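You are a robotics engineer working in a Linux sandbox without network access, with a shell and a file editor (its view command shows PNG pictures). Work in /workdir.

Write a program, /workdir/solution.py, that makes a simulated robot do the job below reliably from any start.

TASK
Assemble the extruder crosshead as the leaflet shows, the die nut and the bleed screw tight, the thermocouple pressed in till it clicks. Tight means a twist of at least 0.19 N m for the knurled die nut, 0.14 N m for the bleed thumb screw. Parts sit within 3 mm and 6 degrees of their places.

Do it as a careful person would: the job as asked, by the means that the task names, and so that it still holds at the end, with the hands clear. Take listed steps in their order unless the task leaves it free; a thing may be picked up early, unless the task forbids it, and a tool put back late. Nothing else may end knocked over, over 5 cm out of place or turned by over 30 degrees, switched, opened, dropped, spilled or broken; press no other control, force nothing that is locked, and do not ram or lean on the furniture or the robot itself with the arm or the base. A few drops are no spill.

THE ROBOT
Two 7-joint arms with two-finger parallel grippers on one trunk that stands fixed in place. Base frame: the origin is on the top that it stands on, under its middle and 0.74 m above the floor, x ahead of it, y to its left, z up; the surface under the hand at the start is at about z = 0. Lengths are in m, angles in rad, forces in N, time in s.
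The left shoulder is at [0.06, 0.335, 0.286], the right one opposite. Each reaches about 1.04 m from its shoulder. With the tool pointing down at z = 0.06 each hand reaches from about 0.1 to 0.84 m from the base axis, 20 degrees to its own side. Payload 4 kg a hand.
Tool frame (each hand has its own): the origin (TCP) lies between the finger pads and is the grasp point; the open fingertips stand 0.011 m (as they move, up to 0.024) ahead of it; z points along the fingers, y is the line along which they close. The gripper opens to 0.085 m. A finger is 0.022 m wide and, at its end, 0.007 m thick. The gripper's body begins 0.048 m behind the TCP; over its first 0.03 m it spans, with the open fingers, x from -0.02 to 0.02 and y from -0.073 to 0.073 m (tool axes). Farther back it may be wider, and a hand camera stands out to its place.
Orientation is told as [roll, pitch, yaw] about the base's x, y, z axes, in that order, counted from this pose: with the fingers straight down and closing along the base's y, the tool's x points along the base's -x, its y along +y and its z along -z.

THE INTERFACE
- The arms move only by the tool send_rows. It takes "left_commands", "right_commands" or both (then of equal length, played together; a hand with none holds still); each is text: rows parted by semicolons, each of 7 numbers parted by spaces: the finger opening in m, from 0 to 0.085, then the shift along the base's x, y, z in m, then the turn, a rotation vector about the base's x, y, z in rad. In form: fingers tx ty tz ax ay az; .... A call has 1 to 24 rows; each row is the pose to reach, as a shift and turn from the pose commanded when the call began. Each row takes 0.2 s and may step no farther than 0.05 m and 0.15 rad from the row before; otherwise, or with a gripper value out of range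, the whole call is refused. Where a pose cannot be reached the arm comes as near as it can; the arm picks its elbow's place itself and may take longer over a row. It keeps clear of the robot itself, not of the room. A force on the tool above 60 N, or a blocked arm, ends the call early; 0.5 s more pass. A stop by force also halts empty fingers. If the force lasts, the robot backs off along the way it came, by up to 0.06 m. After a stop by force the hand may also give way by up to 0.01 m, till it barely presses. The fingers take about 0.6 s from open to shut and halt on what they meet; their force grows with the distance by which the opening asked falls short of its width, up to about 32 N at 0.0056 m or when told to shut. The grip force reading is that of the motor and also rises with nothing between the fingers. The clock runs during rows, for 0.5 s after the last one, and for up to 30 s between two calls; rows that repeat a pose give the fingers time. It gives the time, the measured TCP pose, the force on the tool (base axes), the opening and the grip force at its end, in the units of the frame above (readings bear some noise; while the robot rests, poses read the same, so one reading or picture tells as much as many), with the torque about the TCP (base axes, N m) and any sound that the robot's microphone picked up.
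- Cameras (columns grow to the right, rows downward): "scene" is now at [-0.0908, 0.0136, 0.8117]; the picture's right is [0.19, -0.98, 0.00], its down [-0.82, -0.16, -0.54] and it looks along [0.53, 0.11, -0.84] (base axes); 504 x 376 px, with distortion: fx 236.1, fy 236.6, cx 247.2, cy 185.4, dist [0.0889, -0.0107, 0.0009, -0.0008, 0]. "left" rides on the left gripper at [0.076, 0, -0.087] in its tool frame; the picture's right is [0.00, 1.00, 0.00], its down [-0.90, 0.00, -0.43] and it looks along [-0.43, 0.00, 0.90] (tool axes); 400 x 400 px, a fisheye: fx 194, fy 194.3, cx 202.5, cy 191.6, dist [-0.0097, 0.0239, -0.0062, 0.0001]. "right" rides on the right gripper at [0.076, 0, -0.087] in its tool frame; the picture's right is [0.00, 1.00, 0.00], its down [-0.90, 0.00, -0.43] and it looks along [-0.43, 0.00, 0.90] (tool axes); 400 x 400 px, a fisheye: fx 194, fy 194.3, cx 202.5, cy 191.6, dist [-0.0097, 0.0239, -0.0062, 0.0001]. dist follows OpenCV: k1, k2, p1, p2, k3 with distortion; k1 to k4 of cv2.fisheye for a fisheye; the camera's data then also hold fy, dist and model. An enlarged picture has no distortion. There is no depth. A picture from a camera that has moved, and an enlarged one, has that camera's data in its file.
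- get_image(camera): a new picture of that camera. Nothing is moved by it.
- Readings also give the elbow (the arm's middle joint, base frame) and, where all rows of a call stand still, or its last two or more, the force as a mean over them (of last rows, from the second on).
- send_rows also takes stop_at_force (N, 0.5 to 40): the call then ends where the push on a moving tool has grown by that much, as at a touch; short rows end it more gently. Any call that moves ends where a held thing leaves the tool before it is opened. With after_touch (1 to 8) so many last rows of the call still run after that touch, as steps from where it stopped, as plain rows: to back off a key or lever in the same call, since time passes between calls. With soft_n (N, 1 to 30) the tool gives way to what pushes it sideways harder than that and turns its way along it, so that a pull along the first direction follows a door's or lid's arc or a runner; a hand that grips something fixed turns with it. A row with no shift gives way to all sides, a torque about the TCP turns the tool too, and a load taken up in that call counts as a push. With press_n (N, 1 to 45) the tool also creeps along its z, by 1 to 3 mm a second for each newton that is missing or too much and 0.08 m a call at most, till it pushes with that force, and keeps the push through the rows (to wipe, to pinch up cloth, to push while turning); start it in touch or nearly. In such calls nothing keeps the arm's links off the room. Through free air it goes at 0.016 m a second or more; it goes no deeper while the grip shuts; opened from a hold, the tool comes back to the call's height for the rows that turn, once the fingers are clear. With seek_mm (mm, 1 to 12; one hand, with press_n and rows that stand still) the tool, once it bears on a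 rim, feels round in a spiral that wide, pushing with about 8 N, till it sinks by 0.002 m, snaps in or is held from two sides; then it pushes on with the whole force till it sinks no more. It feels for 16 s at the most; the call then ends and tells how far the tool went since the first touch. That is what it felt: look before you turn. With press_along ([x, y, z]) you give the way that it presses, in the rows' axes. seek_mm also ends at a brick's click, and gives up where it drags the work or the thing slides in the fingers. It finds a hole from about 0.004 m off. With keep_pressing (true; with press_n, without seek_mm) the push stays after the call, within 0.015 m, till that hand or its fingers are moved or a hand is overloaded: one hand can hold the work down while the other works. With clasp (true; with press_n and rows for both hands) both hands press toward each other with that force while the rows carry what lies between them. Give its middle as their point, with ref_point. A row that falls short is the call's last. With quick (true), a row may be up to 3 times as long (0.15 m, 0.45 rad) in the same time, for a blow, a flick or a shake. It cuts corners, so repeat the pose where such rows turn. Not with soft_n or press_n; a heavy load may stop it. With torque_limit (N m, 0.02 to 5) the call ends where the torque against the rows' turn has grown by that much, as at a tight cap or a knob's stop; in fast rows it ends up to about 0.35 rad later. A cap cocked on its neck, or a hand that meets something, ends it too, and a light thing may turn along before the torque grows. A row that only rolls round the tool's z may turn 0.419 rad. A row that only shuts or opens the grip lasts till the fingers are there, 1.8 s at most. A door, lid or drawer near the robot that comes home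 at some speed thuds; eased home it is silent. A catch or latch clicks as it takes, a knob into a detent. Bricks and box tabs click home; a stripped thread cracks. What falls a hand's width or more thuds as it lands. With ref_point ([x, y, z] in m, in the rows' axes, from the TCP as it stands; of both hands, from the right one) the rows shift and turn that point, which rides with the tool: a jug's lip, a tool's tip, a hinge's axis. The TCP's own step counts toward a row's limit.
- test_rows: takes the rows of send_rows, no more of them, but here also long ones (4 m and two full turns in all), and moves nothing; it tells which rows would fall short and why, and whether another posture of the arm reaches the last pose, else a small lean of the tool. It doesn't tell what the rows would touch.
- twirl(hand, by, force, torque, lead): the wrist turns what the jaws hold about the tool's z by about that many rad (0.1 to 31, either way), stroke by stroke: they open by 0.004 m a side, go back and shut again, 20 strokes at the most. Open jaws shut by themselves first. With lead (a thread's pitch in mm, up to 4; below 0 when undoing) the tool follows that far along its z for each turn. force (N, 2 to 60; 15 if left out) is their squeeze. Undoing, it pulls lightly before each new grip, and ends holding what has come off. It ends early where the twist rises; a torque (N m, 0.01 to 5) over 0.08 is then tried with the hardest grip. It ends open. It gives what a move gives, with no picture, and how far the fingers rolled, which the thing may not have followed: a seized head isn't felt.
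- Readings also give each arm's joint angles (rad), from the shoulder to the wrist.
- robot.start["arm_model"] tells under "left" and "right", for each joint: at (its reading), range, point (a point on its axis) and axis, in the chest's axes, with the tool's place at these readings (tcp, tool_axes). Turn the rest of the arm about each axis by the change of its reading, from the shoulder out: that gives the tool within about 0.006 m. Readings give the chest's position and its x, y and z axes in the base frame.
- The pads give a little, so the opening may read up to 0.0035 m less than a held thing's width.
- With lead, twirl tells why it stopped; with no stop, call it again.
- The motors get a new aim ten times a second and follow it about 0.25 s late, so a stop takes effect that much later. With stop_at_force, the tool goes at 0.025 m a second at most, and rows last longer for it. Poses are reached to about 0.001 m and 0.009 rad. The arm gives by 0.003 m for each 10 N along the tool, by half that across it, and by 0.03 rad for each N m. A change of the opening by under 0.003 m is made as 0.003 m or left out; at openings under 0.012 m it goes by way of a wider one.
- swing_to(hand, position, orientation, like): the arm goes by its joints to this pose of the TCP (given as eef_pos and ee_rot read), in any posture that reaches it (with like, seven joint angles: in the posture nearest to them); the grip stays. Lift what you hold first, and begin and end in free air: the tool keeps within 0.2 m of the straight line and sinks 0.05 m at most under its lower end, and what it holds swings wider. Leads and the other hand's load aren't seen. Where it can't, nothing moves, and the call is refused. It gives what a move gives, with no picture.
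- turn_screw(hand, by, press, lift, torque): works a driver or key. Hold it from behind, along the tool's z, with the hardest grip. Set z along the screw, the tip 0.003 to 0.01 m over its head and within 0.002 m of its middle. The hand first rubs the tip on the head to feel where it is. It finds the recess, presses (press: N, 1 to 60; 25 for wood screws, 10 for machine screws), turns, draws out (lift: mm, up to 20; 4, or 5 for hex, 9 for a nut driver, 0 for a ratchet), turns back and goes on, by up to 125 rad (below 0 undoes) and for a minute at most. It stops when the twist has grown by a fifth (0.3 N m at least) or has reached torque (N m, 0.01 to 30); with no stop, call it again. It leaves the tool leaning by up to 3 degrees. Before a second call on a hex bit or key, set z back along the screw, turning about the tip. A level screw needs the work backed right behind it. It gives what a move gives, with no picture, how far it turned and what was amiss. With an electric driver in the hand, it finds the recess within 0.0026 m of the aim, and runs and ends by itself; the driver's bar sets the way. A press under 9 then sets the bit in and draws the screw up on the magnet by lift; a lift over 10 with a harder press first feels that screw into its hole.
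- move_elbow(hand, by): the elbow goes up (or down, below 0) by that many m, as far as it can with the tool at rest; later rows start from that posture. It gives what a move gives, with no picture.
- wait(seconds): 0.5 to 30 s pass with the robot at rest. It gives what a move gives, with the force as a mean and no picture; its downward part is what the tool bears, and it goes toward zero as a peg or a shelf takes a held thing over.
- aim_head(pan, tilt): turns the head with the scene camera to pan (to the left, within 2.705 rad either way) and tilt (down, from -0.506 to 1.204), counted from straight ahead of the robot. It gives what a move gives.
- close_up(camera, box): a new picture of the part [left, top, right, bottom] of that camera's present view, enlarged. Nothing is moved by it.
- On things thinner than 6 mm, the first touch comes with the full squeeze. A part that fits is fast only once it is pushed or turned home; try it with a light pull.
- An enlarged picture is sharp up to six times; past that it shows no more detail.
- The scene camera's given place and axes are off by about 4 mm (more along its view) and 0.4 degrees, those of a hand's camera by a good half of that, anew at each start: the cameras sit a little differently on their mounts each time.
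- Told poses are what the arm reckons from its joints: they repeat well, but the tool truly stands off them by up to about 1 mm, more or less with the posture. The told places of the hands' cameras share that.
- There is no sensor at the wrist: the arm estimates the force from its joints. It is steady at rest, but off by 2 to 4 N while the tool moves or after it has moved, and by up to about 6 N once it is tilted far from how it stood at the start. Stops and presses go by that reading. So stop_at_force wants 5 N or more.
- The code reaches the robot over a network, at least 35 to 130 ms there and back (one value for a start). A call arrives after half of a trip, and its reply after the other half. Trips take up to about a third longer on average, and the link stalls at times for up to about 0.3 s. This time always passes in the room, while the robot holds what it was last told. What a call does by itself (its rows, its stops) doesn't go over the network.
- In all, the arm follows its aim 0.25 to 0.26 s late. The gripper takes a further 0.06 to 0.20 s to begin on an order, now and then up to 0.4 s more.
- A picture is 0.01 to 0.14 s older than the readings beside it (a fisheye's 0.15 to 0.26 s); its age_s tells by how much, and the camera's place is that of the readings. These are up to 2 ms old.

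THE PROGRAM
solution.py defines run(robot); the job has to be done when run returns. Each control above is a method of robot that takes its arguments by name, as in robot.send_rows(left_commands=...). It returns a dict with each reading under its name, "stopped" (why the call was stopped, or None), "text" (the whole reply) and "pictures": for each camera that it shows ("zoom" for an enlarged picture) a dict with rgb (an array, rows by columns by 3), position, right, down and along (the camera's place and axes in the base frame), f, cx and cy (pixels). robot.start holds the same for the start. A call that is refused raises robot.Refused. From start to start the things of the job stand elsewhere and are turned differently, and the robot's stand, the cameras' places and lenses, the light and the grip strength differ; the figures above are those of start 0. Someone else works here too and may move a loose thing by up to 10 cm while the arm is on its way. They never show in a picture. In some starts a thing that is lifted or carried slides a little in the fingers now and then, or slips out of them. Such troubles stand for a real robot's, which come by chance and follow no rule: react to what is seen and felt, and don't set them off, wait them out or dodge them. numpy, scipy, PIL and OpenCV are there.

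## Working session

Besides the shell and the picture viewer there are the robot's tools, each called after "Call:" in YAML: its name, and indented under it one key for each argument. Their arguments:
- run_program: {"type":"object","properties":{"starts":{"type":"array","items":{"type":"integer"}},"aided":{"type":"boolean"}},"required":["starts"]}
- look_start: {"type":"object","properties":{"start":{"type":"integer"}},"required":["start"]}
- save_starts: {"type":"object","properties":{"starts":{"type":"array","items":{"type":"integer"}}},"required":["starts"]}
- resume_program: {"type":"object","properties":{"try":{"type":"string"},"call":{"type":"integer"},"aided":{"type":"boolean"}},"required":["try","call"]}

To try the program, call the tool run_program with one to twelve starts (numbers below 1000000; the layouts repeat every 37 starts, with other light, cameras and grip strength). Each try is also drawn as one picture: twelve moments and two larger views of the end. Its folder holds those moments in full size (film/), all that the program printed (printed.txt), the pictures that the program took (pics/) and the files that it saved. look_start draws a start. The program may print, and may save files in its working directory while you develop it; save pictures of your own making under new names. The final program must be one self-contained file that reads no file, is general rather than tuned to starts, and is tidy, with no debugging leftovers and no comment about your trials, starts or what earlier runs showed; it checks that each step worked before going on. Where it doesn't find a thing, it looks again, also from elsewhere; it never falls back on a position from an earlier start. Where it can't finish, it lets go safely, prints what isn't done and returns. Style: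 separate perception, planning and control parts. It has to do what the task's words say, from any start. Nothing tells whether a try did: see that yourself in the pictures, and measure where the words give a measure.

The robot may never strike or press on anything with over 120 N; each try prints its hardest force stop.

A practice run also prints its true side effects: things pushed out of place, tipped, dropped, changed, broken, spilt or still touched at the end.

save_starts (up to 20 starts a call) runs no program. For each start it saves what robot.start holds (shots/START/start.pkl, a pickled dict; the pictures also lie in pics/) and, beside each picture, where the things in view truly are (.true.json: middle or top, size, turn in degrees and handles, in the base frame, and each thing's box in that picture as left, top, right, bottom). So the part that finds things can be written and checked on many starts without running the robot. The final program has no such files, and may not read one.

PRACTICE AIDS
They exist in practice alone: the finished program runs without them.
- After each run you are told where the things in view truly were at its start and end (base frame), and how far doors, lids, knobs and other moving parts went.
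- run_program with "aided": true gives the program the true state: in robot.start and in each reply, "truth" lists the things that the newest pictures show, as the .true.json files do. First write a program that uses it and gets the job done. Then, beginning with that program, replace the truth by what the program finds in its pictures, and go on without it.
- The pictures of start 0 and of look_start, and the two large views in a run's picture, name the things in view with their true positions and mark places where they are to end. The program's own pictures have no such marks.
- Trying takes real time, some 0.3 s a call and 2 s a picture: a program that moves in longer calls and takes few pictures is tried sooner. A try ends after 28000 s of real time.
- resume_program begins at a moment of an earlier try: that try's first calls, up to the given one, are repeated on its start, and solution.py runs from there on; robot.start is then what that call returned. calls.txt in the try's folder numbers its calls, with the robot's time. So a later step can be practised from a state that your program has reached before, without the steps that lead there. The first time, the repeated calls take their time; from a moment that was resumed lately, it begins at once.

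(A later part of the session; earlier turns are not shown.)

```bash
cd /workdir; cat src/p0*.py src/p1b*.py
```

```text
"""Assemble the extruder crosshead as its leaflet shows.

The file has five parts: models (the shapes of the parts, the bench and the robot), perception
(finding and measuring those shapes in pictures), planning (grips, postures and clear paths),
control (guarded moves) and the job itself. Lengths are in m unless a name or note says mm.
"""
from collections import defaultdict
from contextlib import contextmanager, suppress
from dataclasses import dataclass, replace
from functools import cached_property, lru_cache
from itertools import chain, islice, product

import cv2
import numpy as np
from scipy.optimize import least_squares
from scipy.spatial.transform import Rotation

MM = 0.001
EX, EY, EZ = np.eye(3)
HANDS = ("left", "right")


def other(hand):
    return HANDS[hand == "left"]


class Trouble(Exception):
    """A step did not work; the message says what was seen or felt."""


class Refusal(Trouble):
    """The robot refused a call."""


class Lost(Trouble):
    """A part was sought all over the bench in vain."""


# ======================================================================================
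# Geometry
# ======================================================================================

def dot(a, b):
    return np.einsum("...i,...i", a, b)


def unit(v):
    v = np.asarray(v, float)
    return v / np.maximum(np.sqrt(dot(v, v)), 1e-12)[..., None]


def turn(axis, angle):
    """Rotation matrix about a unit axis, or a stack of them for an array of angles."""
    x, y, z = axis
    cross = np.array([[0, -z, y], [z, 0, -x], [-y, x, 0]])
    angle = np.asarray(angle, float)[..., None, None]
    return np.eye(3) + np.sin(angle) * cross + (1 - np.cos(angle)) * (cross @ cross)


def frame(origin=(0, 0, 0), axes=np.eye(3)):
    """A pose as a 4 by 4 matrix, or a stack of them."""
    pose = np.zeros((*np.broadcast_shapes(np.shape(origin)[:-1], np.shape(axes)[:-2]), 4, 4))
    pose[..., :3, :3], pose[..., :3, 3], pose[..., 3, 3] = axes, origin, 1
    return pose


def inverse(pose):
    return frame(-pose[:3, 3] @ pose[:3, :3], pose[:3, :3].T)


def placed(pose, points):
    """Points given in a frame, expressed in that frame's parent."""
    if pose.ndim > 2:
        return points @ pose[..., :3, :3].swapaxes(-1, -2) + pose[..., None, :3, 3]
    return np.asarray(points) @ pose[:3, :3].T + pose[:3, 3]


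def local(pose, points):
    """Points given in a frame's parent, expressed in that frame."""
    return (np.asarray(points) - pose[:3, 3]) @ pose[:3, :3]


def shifted(pose, shift):
    return frame(pose[..., :3, 3] + shift, pose[..., :3, :3])


def turned(pose, rotation, about):
    return frame(about + rotation @ (pose[:3, 3] - about), rotation @ pose[:3, :3])


def nudged(pose, twist):
    """The pose moved by a small shift and rotation vector, both in its own axes."""
    return pose @ frame(twist[:3], Rotation.from_rotvec(twist[3:]).as_matrix())


def axes_along(z):
    """Some right-handed axes with the given z."""
    z = unit(z)
    x = unit(np.cross(EY if abs(z[1]) < 0.9 else EX, z))
    return np.c_[x, np.cross(z, x), z]


def angle_between(a, b):
    return float(np.arccos(np.clip(unit(a) @ unit(b), -1, 1)))


def change_between(start, end):
    """The shift and the rotation vector, in the parent's axes, that take one pose to another."""
    return np.r_[(end - start)[:3, 3], Rotation.from_matrix(end[:3, :3] @ start[:3, :3].T).as_rotvec()]


def changed(pose, change):
    return frame(pose[:3, 3] + change[:3], Rotation.from_rotvec(change[3:]).as_matrix() @ pose[:3, :3])


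def alike(a, b, distance, angle):
    """Whether two poses lie within a distance and an angle of each other."""
    change = change_between(a, b)
    return np.linalg.norm(change[:3]) < distance and np.linalg.norm(change[3:]) < angle


def level_distance(a, b):
    return float(np.hypot(a[0] - b[0], a[1] - b[1]))


# ======================================================================================
# Models: the parts and the bench (sizes in mm)
# ======================================================================================

ALONG_X = turn(EY, np.pi / 2)
HEATER_HOLES = [(x, y) for x in (-35, 35) for y in (-35, 35)]

# The crosshead's frame lies on the bench under its bore: x toward the bleed block, y to the wall.
CROSSHEAD = Shape(
    Block((-135, 112), (-58, 58), (0, 8.3), "blue"),
    Block((-48, 48), (-48, 48), (8.3, 66), "steel"),
    Block((-128, -48), (-27, 27), (8.3, 62), "steel"),
    Block((48, 100), (-18, 18), (8.3, 56), "steel"),
    rod(29.5, -140, -128, "steel", (0, 0, 40.3), ALONG_X),
    Lathed(["steel", (0, 66), (21.25, 66), (21.25, 81), (20.2, 82), (16.3, 82), (15.4, 80.5), "hole", (0, 80.5)]),
    *(rod(5.5, 8.3, 14.5, "steel", (x, y, 0)) for x in (-120, 97) for y in (-45, 45)),
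    *(spot(6.35, (x, y, 66)) for x, y in HEATER_HOLES),
    spot(3.1, (-68, 0, 62)),
    spot(4.2, (82, 0, 56)),
    Block((-108.35, -99.65), (-20.3, 20.3), (62, 62.02), "hole"))

RACK_HOLES = [*((x, -24, 6.35) for x in (-72, -24, 24, 72)), (72, 24, 4.2), (24, 24, 6.2), (-24, 24, 3.1)]
RACK = Shape(
    Block((-96, 96), (-52, 52), (0, 24), "cream"),
    *(spot(radius, (x, y, 24)) for x, y, radius in RACK_HOLES),
    Block((-76.35, -67.65), (3.7, 44.3), (24, 24.02), "hole"))
RACK_PLACE = frame((-0.285, -0.006, 0))

# The heights at which a loose part may rest: that of its underside, and that of the surface round it.
LOW_LEVELS = ((0, 0), (8.3, 8.3), (24, 24), (6, 24))
HIGH_LEVELS = ((56, 56), (62, 62), (66, 66))

MAT = Block((-655, 645), (-350, 500), (-30, 0))
WALL = Shape(Block((-1500, 1500), (490, 600), (0, 540), "wall"),
             *(Block((side * 640, side * 730), (370, 520), (0, 900), "wall") for side in (-1, 1)))

LEAFLET = Shape(
    Block((-210.5, 210.5), (0, 1.5), (0, 305), "paper", frame((0, -0.096, 0), turn(EX, -0.52))),
    Block((-210.5, 210.5), (-94, 96), (0, 2), "paper"),
    *(Block((x - 1, x + 1), (0.573 * top - 94, 74), (0, top), "paper") for x in (-126, 126) for top in (110, 230)),
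    printed=True)
BEHIND_LEAFLET = Shape(Block((-200, 200), (-75, 300), (-20, 100)))
# Until the leaflet is found, the arms keep out of the whole space before the wall where it may stand.
LEAFLET_ZONE = Shape(Block((-380, 380), (110, 490), (0, 270), "paper"), printed=True)


@dataclass(eq=False)
class Kind:
    """A kind of part. Its frame is at the middle of its underside, z up as it is fitted."""
    name: str
    shape: Shape
    count: int
    tilts: tuple        # tilts of its axis, in degrees, at which it can rest on the bench
    widths: tuple       # (width along y, lowest z, highest z) of each stretch that the pads can grip
    depths: tuple = ()  # the same along x, for a part that is not round
    weight: float = 0.5     # N

    @property
    def round(self):
        return not self.depths

    @cached_property
    def height(self):
        return self.shape.skin(2 * MM)[:, 2].max()

    @cached_property
    def foot(self):
        """The radius of its lower end."""
        points = self.shape.skin(2 * MM)
        return np.linalg.norm(points[points[:, 2] < 10 * MM, :2], axis=1).max()

    @lru_cache(maxsize=None)
    def rests(self):
        """Its poses at rest on the bench, with its middle over the origin."""
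        turns = [turn(EY, np.radians(tilt)) for tilt in self.tilts]
        if not self.round:
            turns.append(turn(EY, np.pi / 2) @ turn(EZ, np.pi / 2))
        return [frame((*(-R[:2, 2] * self.height / 2), -(self.shape.skin(2 * MM) @ R[2]).min()), R) for R in turns]

    def steady_rests(self):
        """The rests in which it is safe to set it down: on a broad end or on its side."""
        def steady(rest):
            points = placed(rest, self.shape.skin(2 * MM))
            return np.linalg.norm(points[points[:, 2] < 0.3 * MM, :2], axis=1).max() > 4 * MM
        return [rest for rest in self.rests() if steady(rest)]


HEATER = Kind("cartridge heater", Shape(Lathed([
    "steel", (0, 0), (5.1, 0), (6.1, 1), (6.1, 41), "ceramic", (8.4, 41), (8.4, 59.5), (7.9, 60), (2.9, 60),
    "brass", (2.9, 65.6), (2.5, 66), (0, 66)])),
    4, (0, 87), ((12, 1, 41), (16.7, 41, 60)))
SLIDE = Kind("screen slide", Shape(
    Block((-4, 4), (-20, 20), (0, 47), "steel"), Block((-5.3, 5.3), (-18.3, 18.3), (47, 63), "red"),
    Block((-7, 7), (-18.3, 18.3), (48.5, 61.3), "red"), Block((-5.3, 5.3), (-20, 20), (48.5, 61.3), "red"),
    spot(15, (4, 0, 19), "brass", ALONG_X), spot(15, (-4, 0, 19), "brass", ALONG_X.T)),
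    1, (0, 86, 180), ((40, 0, 63),), ((8, 0, 47), (14.1, 47, 63)), weight=1.2)
THERMOCOUPLE = Kind("thermocouple", Shape(Lathed([
    "steel", (0, 0.7), (1.9, 0.7), (2.9, 1.8), (2.9, 18.4), (6.7, 18.4), (7.6, 19.4), (7.6, 31.7), (7, 32.6),
    "yellow", (7, 50.9), (5.9, 52), (0, 52)])),
    1, (0, 93, 180), ((15.6, 18, 32), (14.1, 32, 52)))
SCREW = Kind("bleed screw", Shape(Lathed([
    "brass", (0, 0), (3, 0), (3.9, 1), (3.9, 13), (7, 13), (7, 18), (12.6, 18), (12.6, 30.4), (12, 31), (0, 31)])),
    1, (0, 65, 90, 180), ((7.8, 1, 13), (14, 13, 18), (25.8, 18, 31)))
CARTRIDGE = Kind("flow cartridge", Shape(Lathed([
    "steel", (0, 0), (14, 0), (15, 1), (15, 12), "black", (15, 14), "steel", (15, 26.2), "black", (15, 35),
    "steel", (15, 67), (13.9, 68), (7.2, 68), (6.2, 67), "hole", (0, 67)])),
    1, (0, 90, 180), ((30, 0, 68),), weight=3.5)
TIP = Kind("guide tip", Shape(Lathed([
    "brass", (0, 0), (4.9, 0), (5.9, 1), (5.9, 19), (7.9, 19), (7.9, 28), (2, 40.3), (0, 40.3)])),
    1, (0, 88), ((11.8, 1, 19), (15.8, 19, 28)))
CUP = Kind("die cup", Shape(Lathed([
    "black", (10, 12), (15.3, 12), (15.3, 1), (16.3, 0), (19, 0), (19, 33.2), (18.2, 34), (12, 34), (11.3, 33.2),
    (11.3, 28), (10, 28), (10, 12)])),
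    1, (0, 90, 180), ((38.1, 0, 34),), weight=2)
DIE = Kind("extrusion die", Shape(Lathed([
    "steel", (2.4, 6), (6, 0), (11, 0), (11, 6), (8, 6), (8, 17), (7, 18), (2.4, 18), "hole", (2.4, 6)])),
    1, (0, 103, 180), ((21.8, 0, 6), (16, 6, 17)))
RING = Kind("thrust ring", Shape(Lathed([
    "copper", (8.4, 0.8), (9.2, 0), (17.2, 0), (18, 0.8), (18, 8.2), (17.2, 9), (9.2, 9), (8.4, 8.2), (8.4, 0.8)])),
    1, (0, 90), ((36, 0, 9),))
NUT = Kind("die nut", Shape(Lathed([
    "hole", (11.9, 57), (22, 57), (22, 0), "gunmetal", (26, 0), (27, 1), (27, 62.2), (26, 63), (11.9, 63),
    (11.9, 57)])),
    1, (0, 90, 180), ((53.9, 0, 63),), weight=4.5)
KINDS = (HEATER, SLIDE, THERMOCOUPLE, SCREW, CARTRIDGE, TIP, CUP, DIE, RING, NUT)


@dataclass(eq=False)
class Part(Body):
    kind: Kind
    floor: float = 0.0
    grain: float = np.inf   # the pixel size of the picture in which it was found
    quality: float = 0.0    # how well it matched there

    @property
    def axis(self):
        return self.pose[:3, 2]

    @property
    def lowest(self):
        return self.skin(2 * MM)[:, 2].min()

    def resembles(self, part, distance):
        """Whether another part is of the same kind, points the same way, and lies within some distance."""
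        return (part.kind is self.kind and angle_between(part.axis, self.axis) < 0.3
                and np.linalg.norm(part.middle - self.middle) < distance)


@dataclass(eq=False)
class Seat:
    """Where a part belongs on the crosshead (mm)."""
    kind: Kind
    place: tuple        # of the part's underside, when it is home
    mouth: float        # how far above that it first meets its hole's rim
    clear: float        # how far above that it is clear of all that it goes over
    thread: float = 0   # how far above that it rests on its thread
    lead: float = 0     # of that thread
    twist: float = 0    # N m to which it is screwed tight
    push: float = 0     # N with which it is pressed till it clicks

    def part(self, crosshead):
        """The part at home."""
        return Part(self.kind.shape, crosshead.pose @ frame(np.array(self.place) * MM), self.kind)


# The steps, in the leaflet's order.
SEATS = (*(Seat(HEATER, (x, y, 26), 40, 40) for x, y in HEATER_HOLES),
         Seat(SLIDE, (-104, 0, 22), 40, 40),
         Seat(THERMOCOUPLE, (-68, 0, 44), 18, 18, push=20),
         Seat(SCREW, (82, 0, 43), 13, 13, thread=8, lead=1.35, twist=0.22),
         Seat(CARTRIDGE, (0, 0, 26), 56, 56),
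         Seat(TIP, (0, 0, 74.5), 19.5, 19.5),
         Seat(CUP, (0, 0, 82), 12, 34),
         Seat(DIE, (0, 0, 110), 6, 6),
         Seat(RING, (0, 0, 116), 12, 12),
         Seat(NUT, (0, 0, 69), 13, 59, thread=8, lead=2, twist=0.3))
```

```bash
cd /workdir; cat src/p2*.py; cat dev/t84.py dev/rp.py dev/ed.py dev/build.sh dev/logx.py
```

```text
# ======================================================================================
# Perception: pictures and edge fitting
# ======================================================================================

def tint(rgb):
    """Brightness, redness and blueness, as logarithms, so that a change of light only shifts them."""
    r, g, b = np.moveaxis(np.log(rgb + 10), -1, 0)
    return np.stack([(r + g + b) / 3, r - g, b - g], -1)


class View:
    """One picture, with its camera's lens and place (`mount` corrects the told place) and the
    robot's bodies as they stood."""

    def __init__(self, picture, mount=np.eye(4), robot=()):
        self.rgb, self.robot = np.asarray(picture["rgb"]), robot
        self.told = frame(picture["position"], np.c_[picture["right"], picture["down"], picture["along"]])
        self.told[:3, :3] = Rotation.from_matrix(self.told[:3, :3]).as_matrix()
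        self.focal = np.array([picture["f"], picture.get("fy", picture["f"])])
        self.centre = np.array([picture["cx"], picture["cy"]])
        self.model, self.dist = picture.get("model"), picture.get("dist")
        self.size = np.array(self.rgb.shape[1::-1])
        self.smooth = cv2.GaussianBlur(self.rgb.astype(np.float32), (0, 0), 0.8)
        self.pose = self.told @ mount

    @cached_property
    def mat(self):
        """The tint of the green bench mat in this picture, which stands for its light."""
        tints = tint(self.smooth[::4, ::4]).reshape(-1, 3)
        green = tints[(tints[:, 1] < -0.04) & (tints[:, 2] < -0.06) & (tints[:, 1:].sum(1) < -0.17)]
        return np.median(green, axis=0) if len(green) > 100 else np.array([4.6, -0.15, -0.19])

    @property
    def eye(self):
        return self.pose[:3, 3]

    def project(self, points, pose=None):
        """Pixels of base-frame points; those outside the lens's field land far off the picture."""
        seen = local(self.pose if pose is None else pose, points)
        aside = np.maximum(np.hypot(seen[..., 0], seen[..., 1]), 1e-12)
        angle = np.arctan2(aside, seen[..., 2])
        if self.model == "fisheye":
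            out = angle * np.polyval([*self.dist[::-1], 1], angle ** 2)
        else:
            out = np.tan(np.minimum(angle, 1.3))
            if self.model == "radial":
                out = out * (1 + self.dist[0] * out ** 2 + self.dist[1] * out ** 4)
        out = np.where(angle < (1.08 if self.model else 1.3), out, 10)
        return seen[..., :2] * (out / aside)[..., None] * self.focal + self.centre

    def shows(self, pixels, border=2):
        return ((pixels >= border) & (pixels <= self.size - 1 - border)).all(-1)

    def pixel_size(self, point):
        return np.linalg.norm(point - self.eye) / self.focal[0]

    def rays(self, step):
        """A grid of sight lines over an enlarged picture, so many pixels apart."""
        pixels = np.stack(np.meshgrid(*(np.arange(2, size - 2, step) for size in self.size)), -1)
        return unit(np.dstack([(pixels - self.centre) / self.focal, np.ones(pixels.shape[:2])]) @ self.pose[:3, :3].T)


def sample(image, pixels):
    """Values of an image at a two-dimensional array of pixel places."""
    return cv2.remap(image, pixels.astype(np.float32), None, cv2.INTER_LINEAR, borderMode=cv2.BORDER_REPLICATE)


class Outline:
    """The edges of a body that one view can see, and the picture's contrast across them."""

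    def __init__(self, view, body, screens, reach):
        grain = view.pixel_size(body.pose[:3, 3])
        points, directions = body.shape.edges(local(body.pose, view.eye), max(4 * grain, 0.8 * MM))
        self.reach = max(2.5, reach / grain)
        world = placed(body.pose, points)
        keep = np.flatnonzero(view.shows(view.project(world), 4))
        for screen in (body, *view.robot, *screens):
            keep = keep[~screen.hides(world[keep], view.eye)]
        self.view, self.body, self.points, self.grain = view, body, points[keep], grain
        self.pixels = view.project(world[keep])
        along = unit(view.project(placed(body.pose, self.points + 1e-4 * directions[keep])) - self.pixels)
        self.normals = along[:, ::-1] * (1, -1)
        self.steps = np.arange(-np.ceil(self.reach) - 2, np.ceil(self.reach) + 2.1, 0.5)
        self.contrast = np.zeros((len(keep), len(self.steps)))
        if len(keep):
            across = self.pixels[:, None] + self.steps[:, None] * self.normals[:, None]
            colours = np.sqrt(sum(sample(view.smooth, across + k * along[:, None]) for k in (-1.5, 0, 1.5)) / 3 + 8)
            self.contrast[:, 1:-1] = np.linalg.norm(colours[:, 2:] - colours[:, :-2], axis=2)

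    def matches(self):
        """For each point, the offset in pixels to the likeliest edge, and a weight for it."""
        before, here, after = self.contrast[:, :-2], self.contrast[:, 1:-1], self.contrast[:, 2:]
        steps, rows = self.steps[1:-1], np.arange(len(here))
        peak = (here >= before) & (here > after) & (np.abs(steps) <= self.reach)
        strength = peak * here ** 2 / (here ** 2 + 0.35 ** 2)
        best = (strength * np.exp(-(steps / self.reach) ** 2)).argmax(1)
        a, b, c = before[rows, best], here[rows, best], after[rows, best]
        return steps[best] + 0.25 * (c - a) / np.maximum(2 * b - a - c, 1e-6), strength[rows, best]

    def agreement(self, poses, blur):
        """For each of many nearby poses of the body, how well its edges lie on those of the picture."""
        if not len(self.points):
            return np.zeros(len(poses))
        colours = np.sqrt(self.view.smooth + 8)
        gx, gy = (cv2.Sobel(colours, cv2.CV_32F, dx, 1 - dx) / 8 for dx in (1, 0))
        slopes = np.dstack([dot(gx, gx), 2 * dot(gx, gy), dot(gy, gy)])
        slopes = cv2.GaussianBlur(slopes / (slopes[..., :1] + slopes[..., 2:] + 0.3 ** 2), (0, 0), blur / self.grain)
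        few = slice(None, None, len(self.points) // 300 + 1)
        nx, ny = self.normals[few].T
        found = sample(slopes, self.view.project(placed(poses, self.points[few])))
        return dot(found, np.c_[nx * nx, nx * ny, ny * ny]).mean(1)

    def found(self):
        """Whether each point lies on an edge of the picture."""
        offsets, weights = self.matches()
        return (np.abs(offsets) < max(1.3, 0.3 * MM / self.grain)) & (weights > 0.2)


def evidence(view, body, screens):
    """How strongly a view's edges speak for a body: the more of them are found and the fewer missed."""
    found = Outline(view, body, screens, 0).found()
    return found.sum() ** 2 / max(len(found), 12)


def fit_edges(arrange, spread, screens=(), reaches=(2, 1.5, 1, 0.5, 0.3), start=0.0):
    """Least-squares fit of models to the edges in pictures, within `reaches` (mm) that narrow.

    `arrange(x)` gives a list of (view, camera pose, body) for the unknowns x, which are expected
    within `spread` of zero. Returns x and the share of the edges that were found."""
    spread = np.asarray(spread, float)
    x = np.zeros(len(spread)) + start

    def outlines(reach):
        for view, pose, _ in arrange(x):
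            view.pose = pose
        return [Outline(view, body, screens, reach) for view, _, body in arrange(x)]

    def across(lines, x):
        return np.concatenate([((view.project(placed(body.pose, line.points), pose) - line.pixels)
                                * line.normals).sum(1) for line, (view, pose, body) in zip(lines, arrange(x))])

    for reach in reaches:
        lines = outlines(reach * MM)
        offsets, weights = map(np.concatenate, zip(*(line.matches() for line in lines)))
        scale = np.concatenate([np.full(len(line.points), max(0.5, line.reach / 4)) for line in lines])
        slopes = np.stack([across(lines, x + 0.01 * step) for step in np.diag(spread)], 1) / 0.01
        change = np.zeros(len(x))
        for _ in range(6):
            trust = 0.1 * weights / (scale ** 2 + (offsets - slopes @ change) ** 2) / (
                1 + ((offsets - slopes @ change) / (3 * scale)) ** 2)
            weighed = slopes.T * trust
            change = np.linalg.solve(weighed @ slopes + np.eye(len(x)), weighed @ offsets - x / spread)
        x = x + change * spread
    found = np.concatenate([line.found() for line in outlines(0)])
    return x, found.sum() / max(len(found), 12)


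def fit_body(view, body, screens, spread, reaches=(2, 1.5, 1, 0.5, 0.3), about=None):
    """A body moved onto its edges in one view, and the share of them that was found. The spread is
    that of its shift along and turn about the axes of `about`: by default upright at its middle."""
    about = frame(body.middle) if about is None else about

    def arrange(x):
        return [(view, view.pose, body.moved(nudged(about, x) @ inverse(about) @ body.pose))]

    x, support = fit_edges(arrange, spread, screens, reaches)
    return arrange(x)[0][2], support
"""replay of holds"""
from t72 import *
import dv
H=pickle.load(open('holds.pkl','rb'))
def replay(H,mh=None,mx=None,verbose=1.6):
    E=defaultdict(list); mh=mh or measure_held; mx=mx or measure_crosshead
    for c in H:
        X=Body(CROSSHEAD,c['cal'][0]); grip=None
        for s in c['steps']:
            K=KINDS[s['kind']]; tool=s['tool']; M=c['cal'][1][s['h']]; v=View(s['pic'],M,[Body(hand_shape(round(s['w']/MM)),tool)]); fit=[SEATS[k].part(X) for k in s['fitted']]
            p=Part(K.shape,tool@inverse(s['grip'] if grip is None else grip),K)
            if grip is None: p=p.moved(shifted(p.pose,placed(v.pose@inverse(v.told@s['old']),p.middle)-p.middle))
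            p,sup=mh(v,p,tool,s['w'],[X,*fit]); grip=inverse(p.pose)@tool
        if not s['true']: continue
        Y=mx(v,X,[p,*fit]); q=local(X.pose,p.middle); q[2]=.06; t=np.array(s['true']['centre'])
        if K is SLIDE: t=t+p.middle-placed(p.pose,.0315*EZ)
        x=c['ref']; cam=shifted(v.told@nudged(np.eye(4),np.r_[x[:3]*MM,x[3:6]*.004]),x[6:]*MM); to=cam@inverse(v.pose)
        ep=(placed(to,p.middle)-t)*1000; ex=(placed(to@Y.pose,q)-placed(c['X'],q))*1000; e=ep-ex; ray=unit(p.middle-v.eye); dip=np.degrees(np.arcsin(-ray[2]))
        tilt=np.degrees(np.arccos(p.axis[2])); E[K.name].append((np.linalg.norm(e[:2]),e[2],ep@ray,ex@ray,sup))
        if np.linalg.norm(e[:2])>verbose: print('  ',c['name'][4:],s['i'],K.name,'dip %.0f'%dip,e.round(1),'along: part %.1f xh %.1f'%(ep@ray,ex@ray),'sup %.2f tilt %.0f/%d'%(sup,tilt,s['true']['tilt']),c['lower'].split('[')[-1][:-1] if '[' in c['lower'] else None)
    for k,e in E.items(): e=np.array(e); print(k[-12:].ljust(12),len(e),'xy rms %.2f z %.2f | along part %.1f+-%.1f xh %.1f+-%.1f sup %.2f'%(np.sqrt((e[:,0]**2).mean()),np.sqrt((e[:,1]**2).mean()),e[:,2].mean(),e[:,2].std(),e[:,3].mean(),e[:,3].std(),e[:,4].mean()))
if __name__=='__main__': replay([c for c in H if len(sys.argv)<2 or any(a in KINDS[c['steps'][0]['kind']].name for a in sys.argv[1:])])
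"""recorded runs: Run(dir).view(n) etc."""
from pl import *
class Run:
    def __init__(s,name):
        s.d=rundir(name); f=open(s.d+'/replies.pkl','rb'); s.R=[]
        while 1:
            try: s.R.append(pickle.load(f))
            except EOFError: break
        s.calls=[r for r in s.R if isinstance(r[2],dict)]
        files=sorted((f for f in glob.glob(s.d+'/pics/*.png') if not os.path.basename(f).startswith('000')),key=lambda f:int(os.path.basename(f).split('_')[0])); s.files={}
        for i,(n,k,r) in enumerate(s.calls):
            if i and r.get('pictures'):
                for c in r['pictures']: s.files[i,c]=files.pop(0)
        S=s.calls[0][2]; s.arms={h:Arm(S['arm_model'][h],np.array(S['chest position'])) for h in HANDS}
    def reply(s,i):
        r=dict(s.calls[i][2]); r['pictures']={c:{**p,'rgb':np.ascontiguousarray(cv2.imread(s.files[i,c] if i else f'{s.d}/pics/000_{c}.png')[...,::-1])} for c,p in (r.get('pictures') or {}).items()}; return r
    def rig(s,i):
        class R: start=s.reply(0)
        g=Rig(R)
        for n,k,r in s.calls[1:i+1]: g.readings.update(r)
        return g
    def state(s,i):
        fs=[(int(f.split('_')[-1][:-4]),f) for f in glob.glob(s.d+'/state_*.pkl')]; st=pickle.load(open(max(f for f in fs if f[0]<=i)[1],'rb'))
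        mk=lambda k,P,g=np.inf,q=0,f=0.:Part(KINDS[k].shape,P,KINDS[k],f,g,q)
        sc=Scene(Body(CROSSHEAD,st['X'])); sc.leaflet=st['L'] is not None and Body(LEAFLET,st['L']) or None; sc.seen=st['seen']
        sc.loose=[mk(*p) for p in st['loose']]; sc.fitted={SEATS[k]:mk(KINDS.index(SEATS[k].kind),P) for k,P in st['fitted']}; sc.mounts=st['mounts']; sc.hold=st['hold']
        return sc,Planner(s.arms,sc),s.rig(i).joints
    def view(s,i):
        k=s.calls[i][1]; g=s.rig(i)
        try: m=s.state(i)[0].mounts[k['camera']]
        except ValueError: m=np.eye(4)
        return View(list(s.reply(i)['pictures'].values())[0],m,g.bodies())
    def truth(s,i): return [truepart(t) for t in s.calls[i][2].get('truth',[]) if t['name']!='leaflet']
def sheet(ims,cols=4,size=330,out='/workdir/pics/m.png'):
    ims=[cv2.resize(i,(size,size*i.shape[0]//i.shape[1]),interpolation=cv2.INTER_AREA) for i in ims]; h=max(i.shape[0] for i in ims)
    ims=[np.pad(i,((0,h-i.shape[0]),(0,0),(0,0))) for i in ims]; ims+=[0*ims[0]]*(-len(ims)%cols)
    cv2.imwrite(out,np.vstack([np.hstack(ims[i:i+cols]) for i in range(0,len(ims),cols)]))
def label(im,t): im=np.ascontiguousarray(im); cv2.putText(im,str(t),(4,18),0,.6,(0,255,255),2); return im
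def show(p): return '%s%s t%d q%.2f'%(p.kind.name.split()[-1][:4],(p.middle*1000).round().astype(int),np.degrees(np.arccos(np.clip(p.axis[2],-1,1))),p.quality)
if __name__=='__main__':
    r=Run(sys.argv[1]); sheet([label(r.view(int(i)).rgb[...,::-1],i) for i in sys.argv[2:]],min(4,len(sys.argv)-2))
def sub(p,a,b,n=1):
    s=open(p).read(); assert s.count(a)>=1,(p,a); open(p,'w').write(s.replace(a,b,n))
def between(p,a,b,new):
    s=open(p).read(); i=s.index(a); j=s.index(b,i) if b else len(s); open(p,'w').write(s[:i]+new+s[j:])
P0,P1,M,R,P2,P3,P4,P5,P6,P7,P8,P9=['/workdir/src/'+f+'.py' for f in 'p0_base p1_shapes p1b_models p1c_robot p2_view p3_match p4_scene p5_plan p6_planner p7_control p8_lookout p9_job'.split()]
#!/bin/bash
# build.sh [dev files...] : solution.py = src + dev files
cd /workdir; cat src/p*.py > solution.py; for f in "$@"; do cat dev/$f >> solution.py; done; python3 -m py_compile solution.py && wc -l solution.py


# ---- dev logging
import time, pickle, traceback, resource
np.set_printoptions(precision=4,suppress=True,linewidth=200)
if 'REPLAY' not in globals():
    LOG=open('log.txt','w'); REC=open('replies.pkl','wb')
    def log(*a,_p=print): _p(*a,file=LOG,flush=True)
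else: REC=None
_call=Rig.call; NC=[0]
def _slim(r):
    r=dict(r)
    if r.get('pictures'): r['pictures']={k:{a:b for a,b in p.items() if a!='rgb'} for k,p in r['pictures'].items()}
    return r
_init=Rig.__init__
def _init2(self,robot):
    if REC: pickle.dump(('start',{},_slim(robot.start)),REC); REC.flush()
    _init(self,robot)
Rig.__init__=_init2
def _logged(self,name,**k):
    h=k.get('hand') or ('left' if 'left_commands' in k else 'right' if 'right_commands' in k else None)
    opts={a:b for a,b in k.items() if a not in('left_commands','right_commands','hand','position','orientation','like')}
    NC[0]+=1
    try: r=_call(self,name,**k)
    except Refusal as e:
        if REC: pickle.dump((name,k,str(e)),REC); REC.flush()
        NC[0]-=1; log('  #%d'%NC[0],name,h,'REFUSED',e,self.joints[h].round(2) if h else '',np.round(k.get('like',0),2)); raise
    if REC: pickle.dump((name,k,_slim(r)),REC); REC.flush()
    if h:
        extra=np.round(self.joints[h]-k['like'],2) if 'like' in k else self.joints[h].round(2)
        log('  #%d'%NC[0],'%.1f'%r['time_s'],name,h[0],opts or '',(self.tool(h)[:3,3]*1000).round(1),'w%.1f'%(self.width(h)*1000),'F',np.round(self.readings[h+'_wrist_force'],1),'q',extra)
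        known=('time_s','left_','right_','chest','head','left j','right j')
        for l in r['text'].split('\n'):
            if l.strip() and not l.startswith(known): log('      |',l[:200])
    else: log('  #%d'%NC[0],name,opts)
    return r
Rig.call=_logged
def show(p): return '%s%s t%d q%.2f'%(p.kind.name.split()[-1][:4],(p.middle*1000).round().astype(int),np.degrees(np.arccos(np.clip(p.axis[2],-1,1))),p.quality)
_update=Scene.update
def _update2(self,view):
    a=list(self.loose); t=time.process_time(); _update(self,view)
    log('    update %.1fs'%(time.process_time()-t),'-',[show(p) for p in a if p not in self.loose],'+',[show(p) for p in self.loose if p not in a])
Scene.update=_update2
_cal=calibrate
def calibrate(c,v):
    r=_cal(c,v); log('CAL',r[0].pose[:2,3],np.degrees(np.arctan2(r[0].pose[1,0],r[0].pose[0,0])).round(2),'was',c.pose[:2,3],{h:(len(v[h]),(m[:3,3]*1000).round(1),np.degrees(Rotation.from_matrix(m[:3,:3]).as_rotvec()).round(2)) for h,m in r[1].items()}); return r
_hm=head_mount
def head_mount(v,b):
    m=_hm(v,b); log('HEAD',(m[:3,3]*1000).round(1),np.degrees(Rotation.from_matrix(m[:3,:3]).as_rotvec()).round(2)); return m
def usage(): return 'cpu %.0fs mem %dMB'%(time.process_time(),resource.getrusage(resource.RUSAGE_SELF).ru_maxrss/1024)
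def pd(a,b): d=inverse(a)@b; return '%s/%s'%((d[:3,3]*1000).round(1),np.degrees(Rotation.from_matrix(d[:3,:3]).as_rotvec()).round(1))
def wrap(owner,name,post=None,pre=None):
    f=globals()[name] if owner is None else getattr(owner,name)
    def g(*a,**k):
        if pre: log(pre(*a,**k))
        t=time.process_time(); r=f(*a,**k)
        if post: log('   ',name,'%.1fs'%(time.process_time()-t),post(r,*a,**k))
        return r
    if owner is None: globals()[name]=g
    else: setattr(owner,name,g)
def gs(g): return 'pitch %.0f w%.0f lvl %.0f'%(np.degrees(np.arccos(np.clip(-g.pose[2,2],-1,1))),g.width*1000,(g.pose[2,3]+tip_reach(g.width)*g.pose[2,2])*1000)
def ls(l): return l and '%s %s lean %.0f cost %.1f to %s'%(l.hand,gs(l.grip),np.degrees(np.arccos(min(1,-l.pick.tool[2,2]))),l.cost,'seat' if l.target.enclosed else show(l.target.part))
wrap(None,'measure_held',lambda r,v,p,tool,w,s:'%s sup %.2f'%(pd(tool,r[0].pose@inverse(p.pose)@tool),r[1]))
wrap(None,'measure_crosshead',lambda r,v,c,s:pd(c.pose,r.pose))
wrap(None,'measure_seated',lambda r,v,p,s,h:'%s %s sup %.2f'%(p.kind.name,pd(p.pose,r[0].pose),r[1]))
wrap(Scene,'measure',lambda r,s,v,p:'%s %s sup %.2f'%(show(r[0]),pd(p.pose,r[0].pose),r[1]))
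wrap(Planner,'leg',lambda r,s,p,seat,j:'%s %s'%(show(p),ls(r)))
wrap(Handler,'lower',lambda r,s,seat,stop:'%s %s'%(seat.kind.name,None if r is None else ((s.rig.tool(s.hold.hand)-r)[:3,3]*1000).round(1)))
wrap(Planner,'clearing',lambda r,s,p,seat,j:r and '%s %s rough %s'%(show(r[0]),ls(r[1]),r[1].grip.rough))
wrap(Job,'complete',pre=lambda s,seat:'===== %s #%d %s'%(seat.kind.name,NC[0],usage()))
_print=print
def print(*a): log('PRINT',*a); _print('#%d'%NC[0],*a)
_run=run
def run(robot):
    try: _run(robot)
    except Exception: log(traceback.format_exc()); _print(traceback.format_exc()[-200:])
    _print(usage())
def dump_state(job):
    sc,h=job.scene,job.handler.hold
    pickle.dump(dict(X=sc.crosshead.pose,L=sc.leaflet and sc.leaflet.pose,seen=sc.seen,mounts=job.rig.mounts,loose=[(KINDS.index(p.kind),p.pose,p.grain,p.quality,p.floor) for p in sc.loose],
        fitted=[(SEATS.index(s),p.pose) for s,p in sc.fitted.items()],hold=h and (h.hand,KINDS.index(h.kind),h.grip.pose,h.grip.width)),open('state_%d.pkl'%NC[0],'wb'))
JOB=[]; _ji=Job.__init__
def _ji2(s,*a): _ji(s,*a); JOB.append(s)
Job.__init__=_ji2
_cu=Rig.close_up
def _cu2(s,*a):
    v=_cu(s,*a)
    if REC and JOB: dump_state(JOB[0])
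    return v
Rig.close_up=_cu2
```

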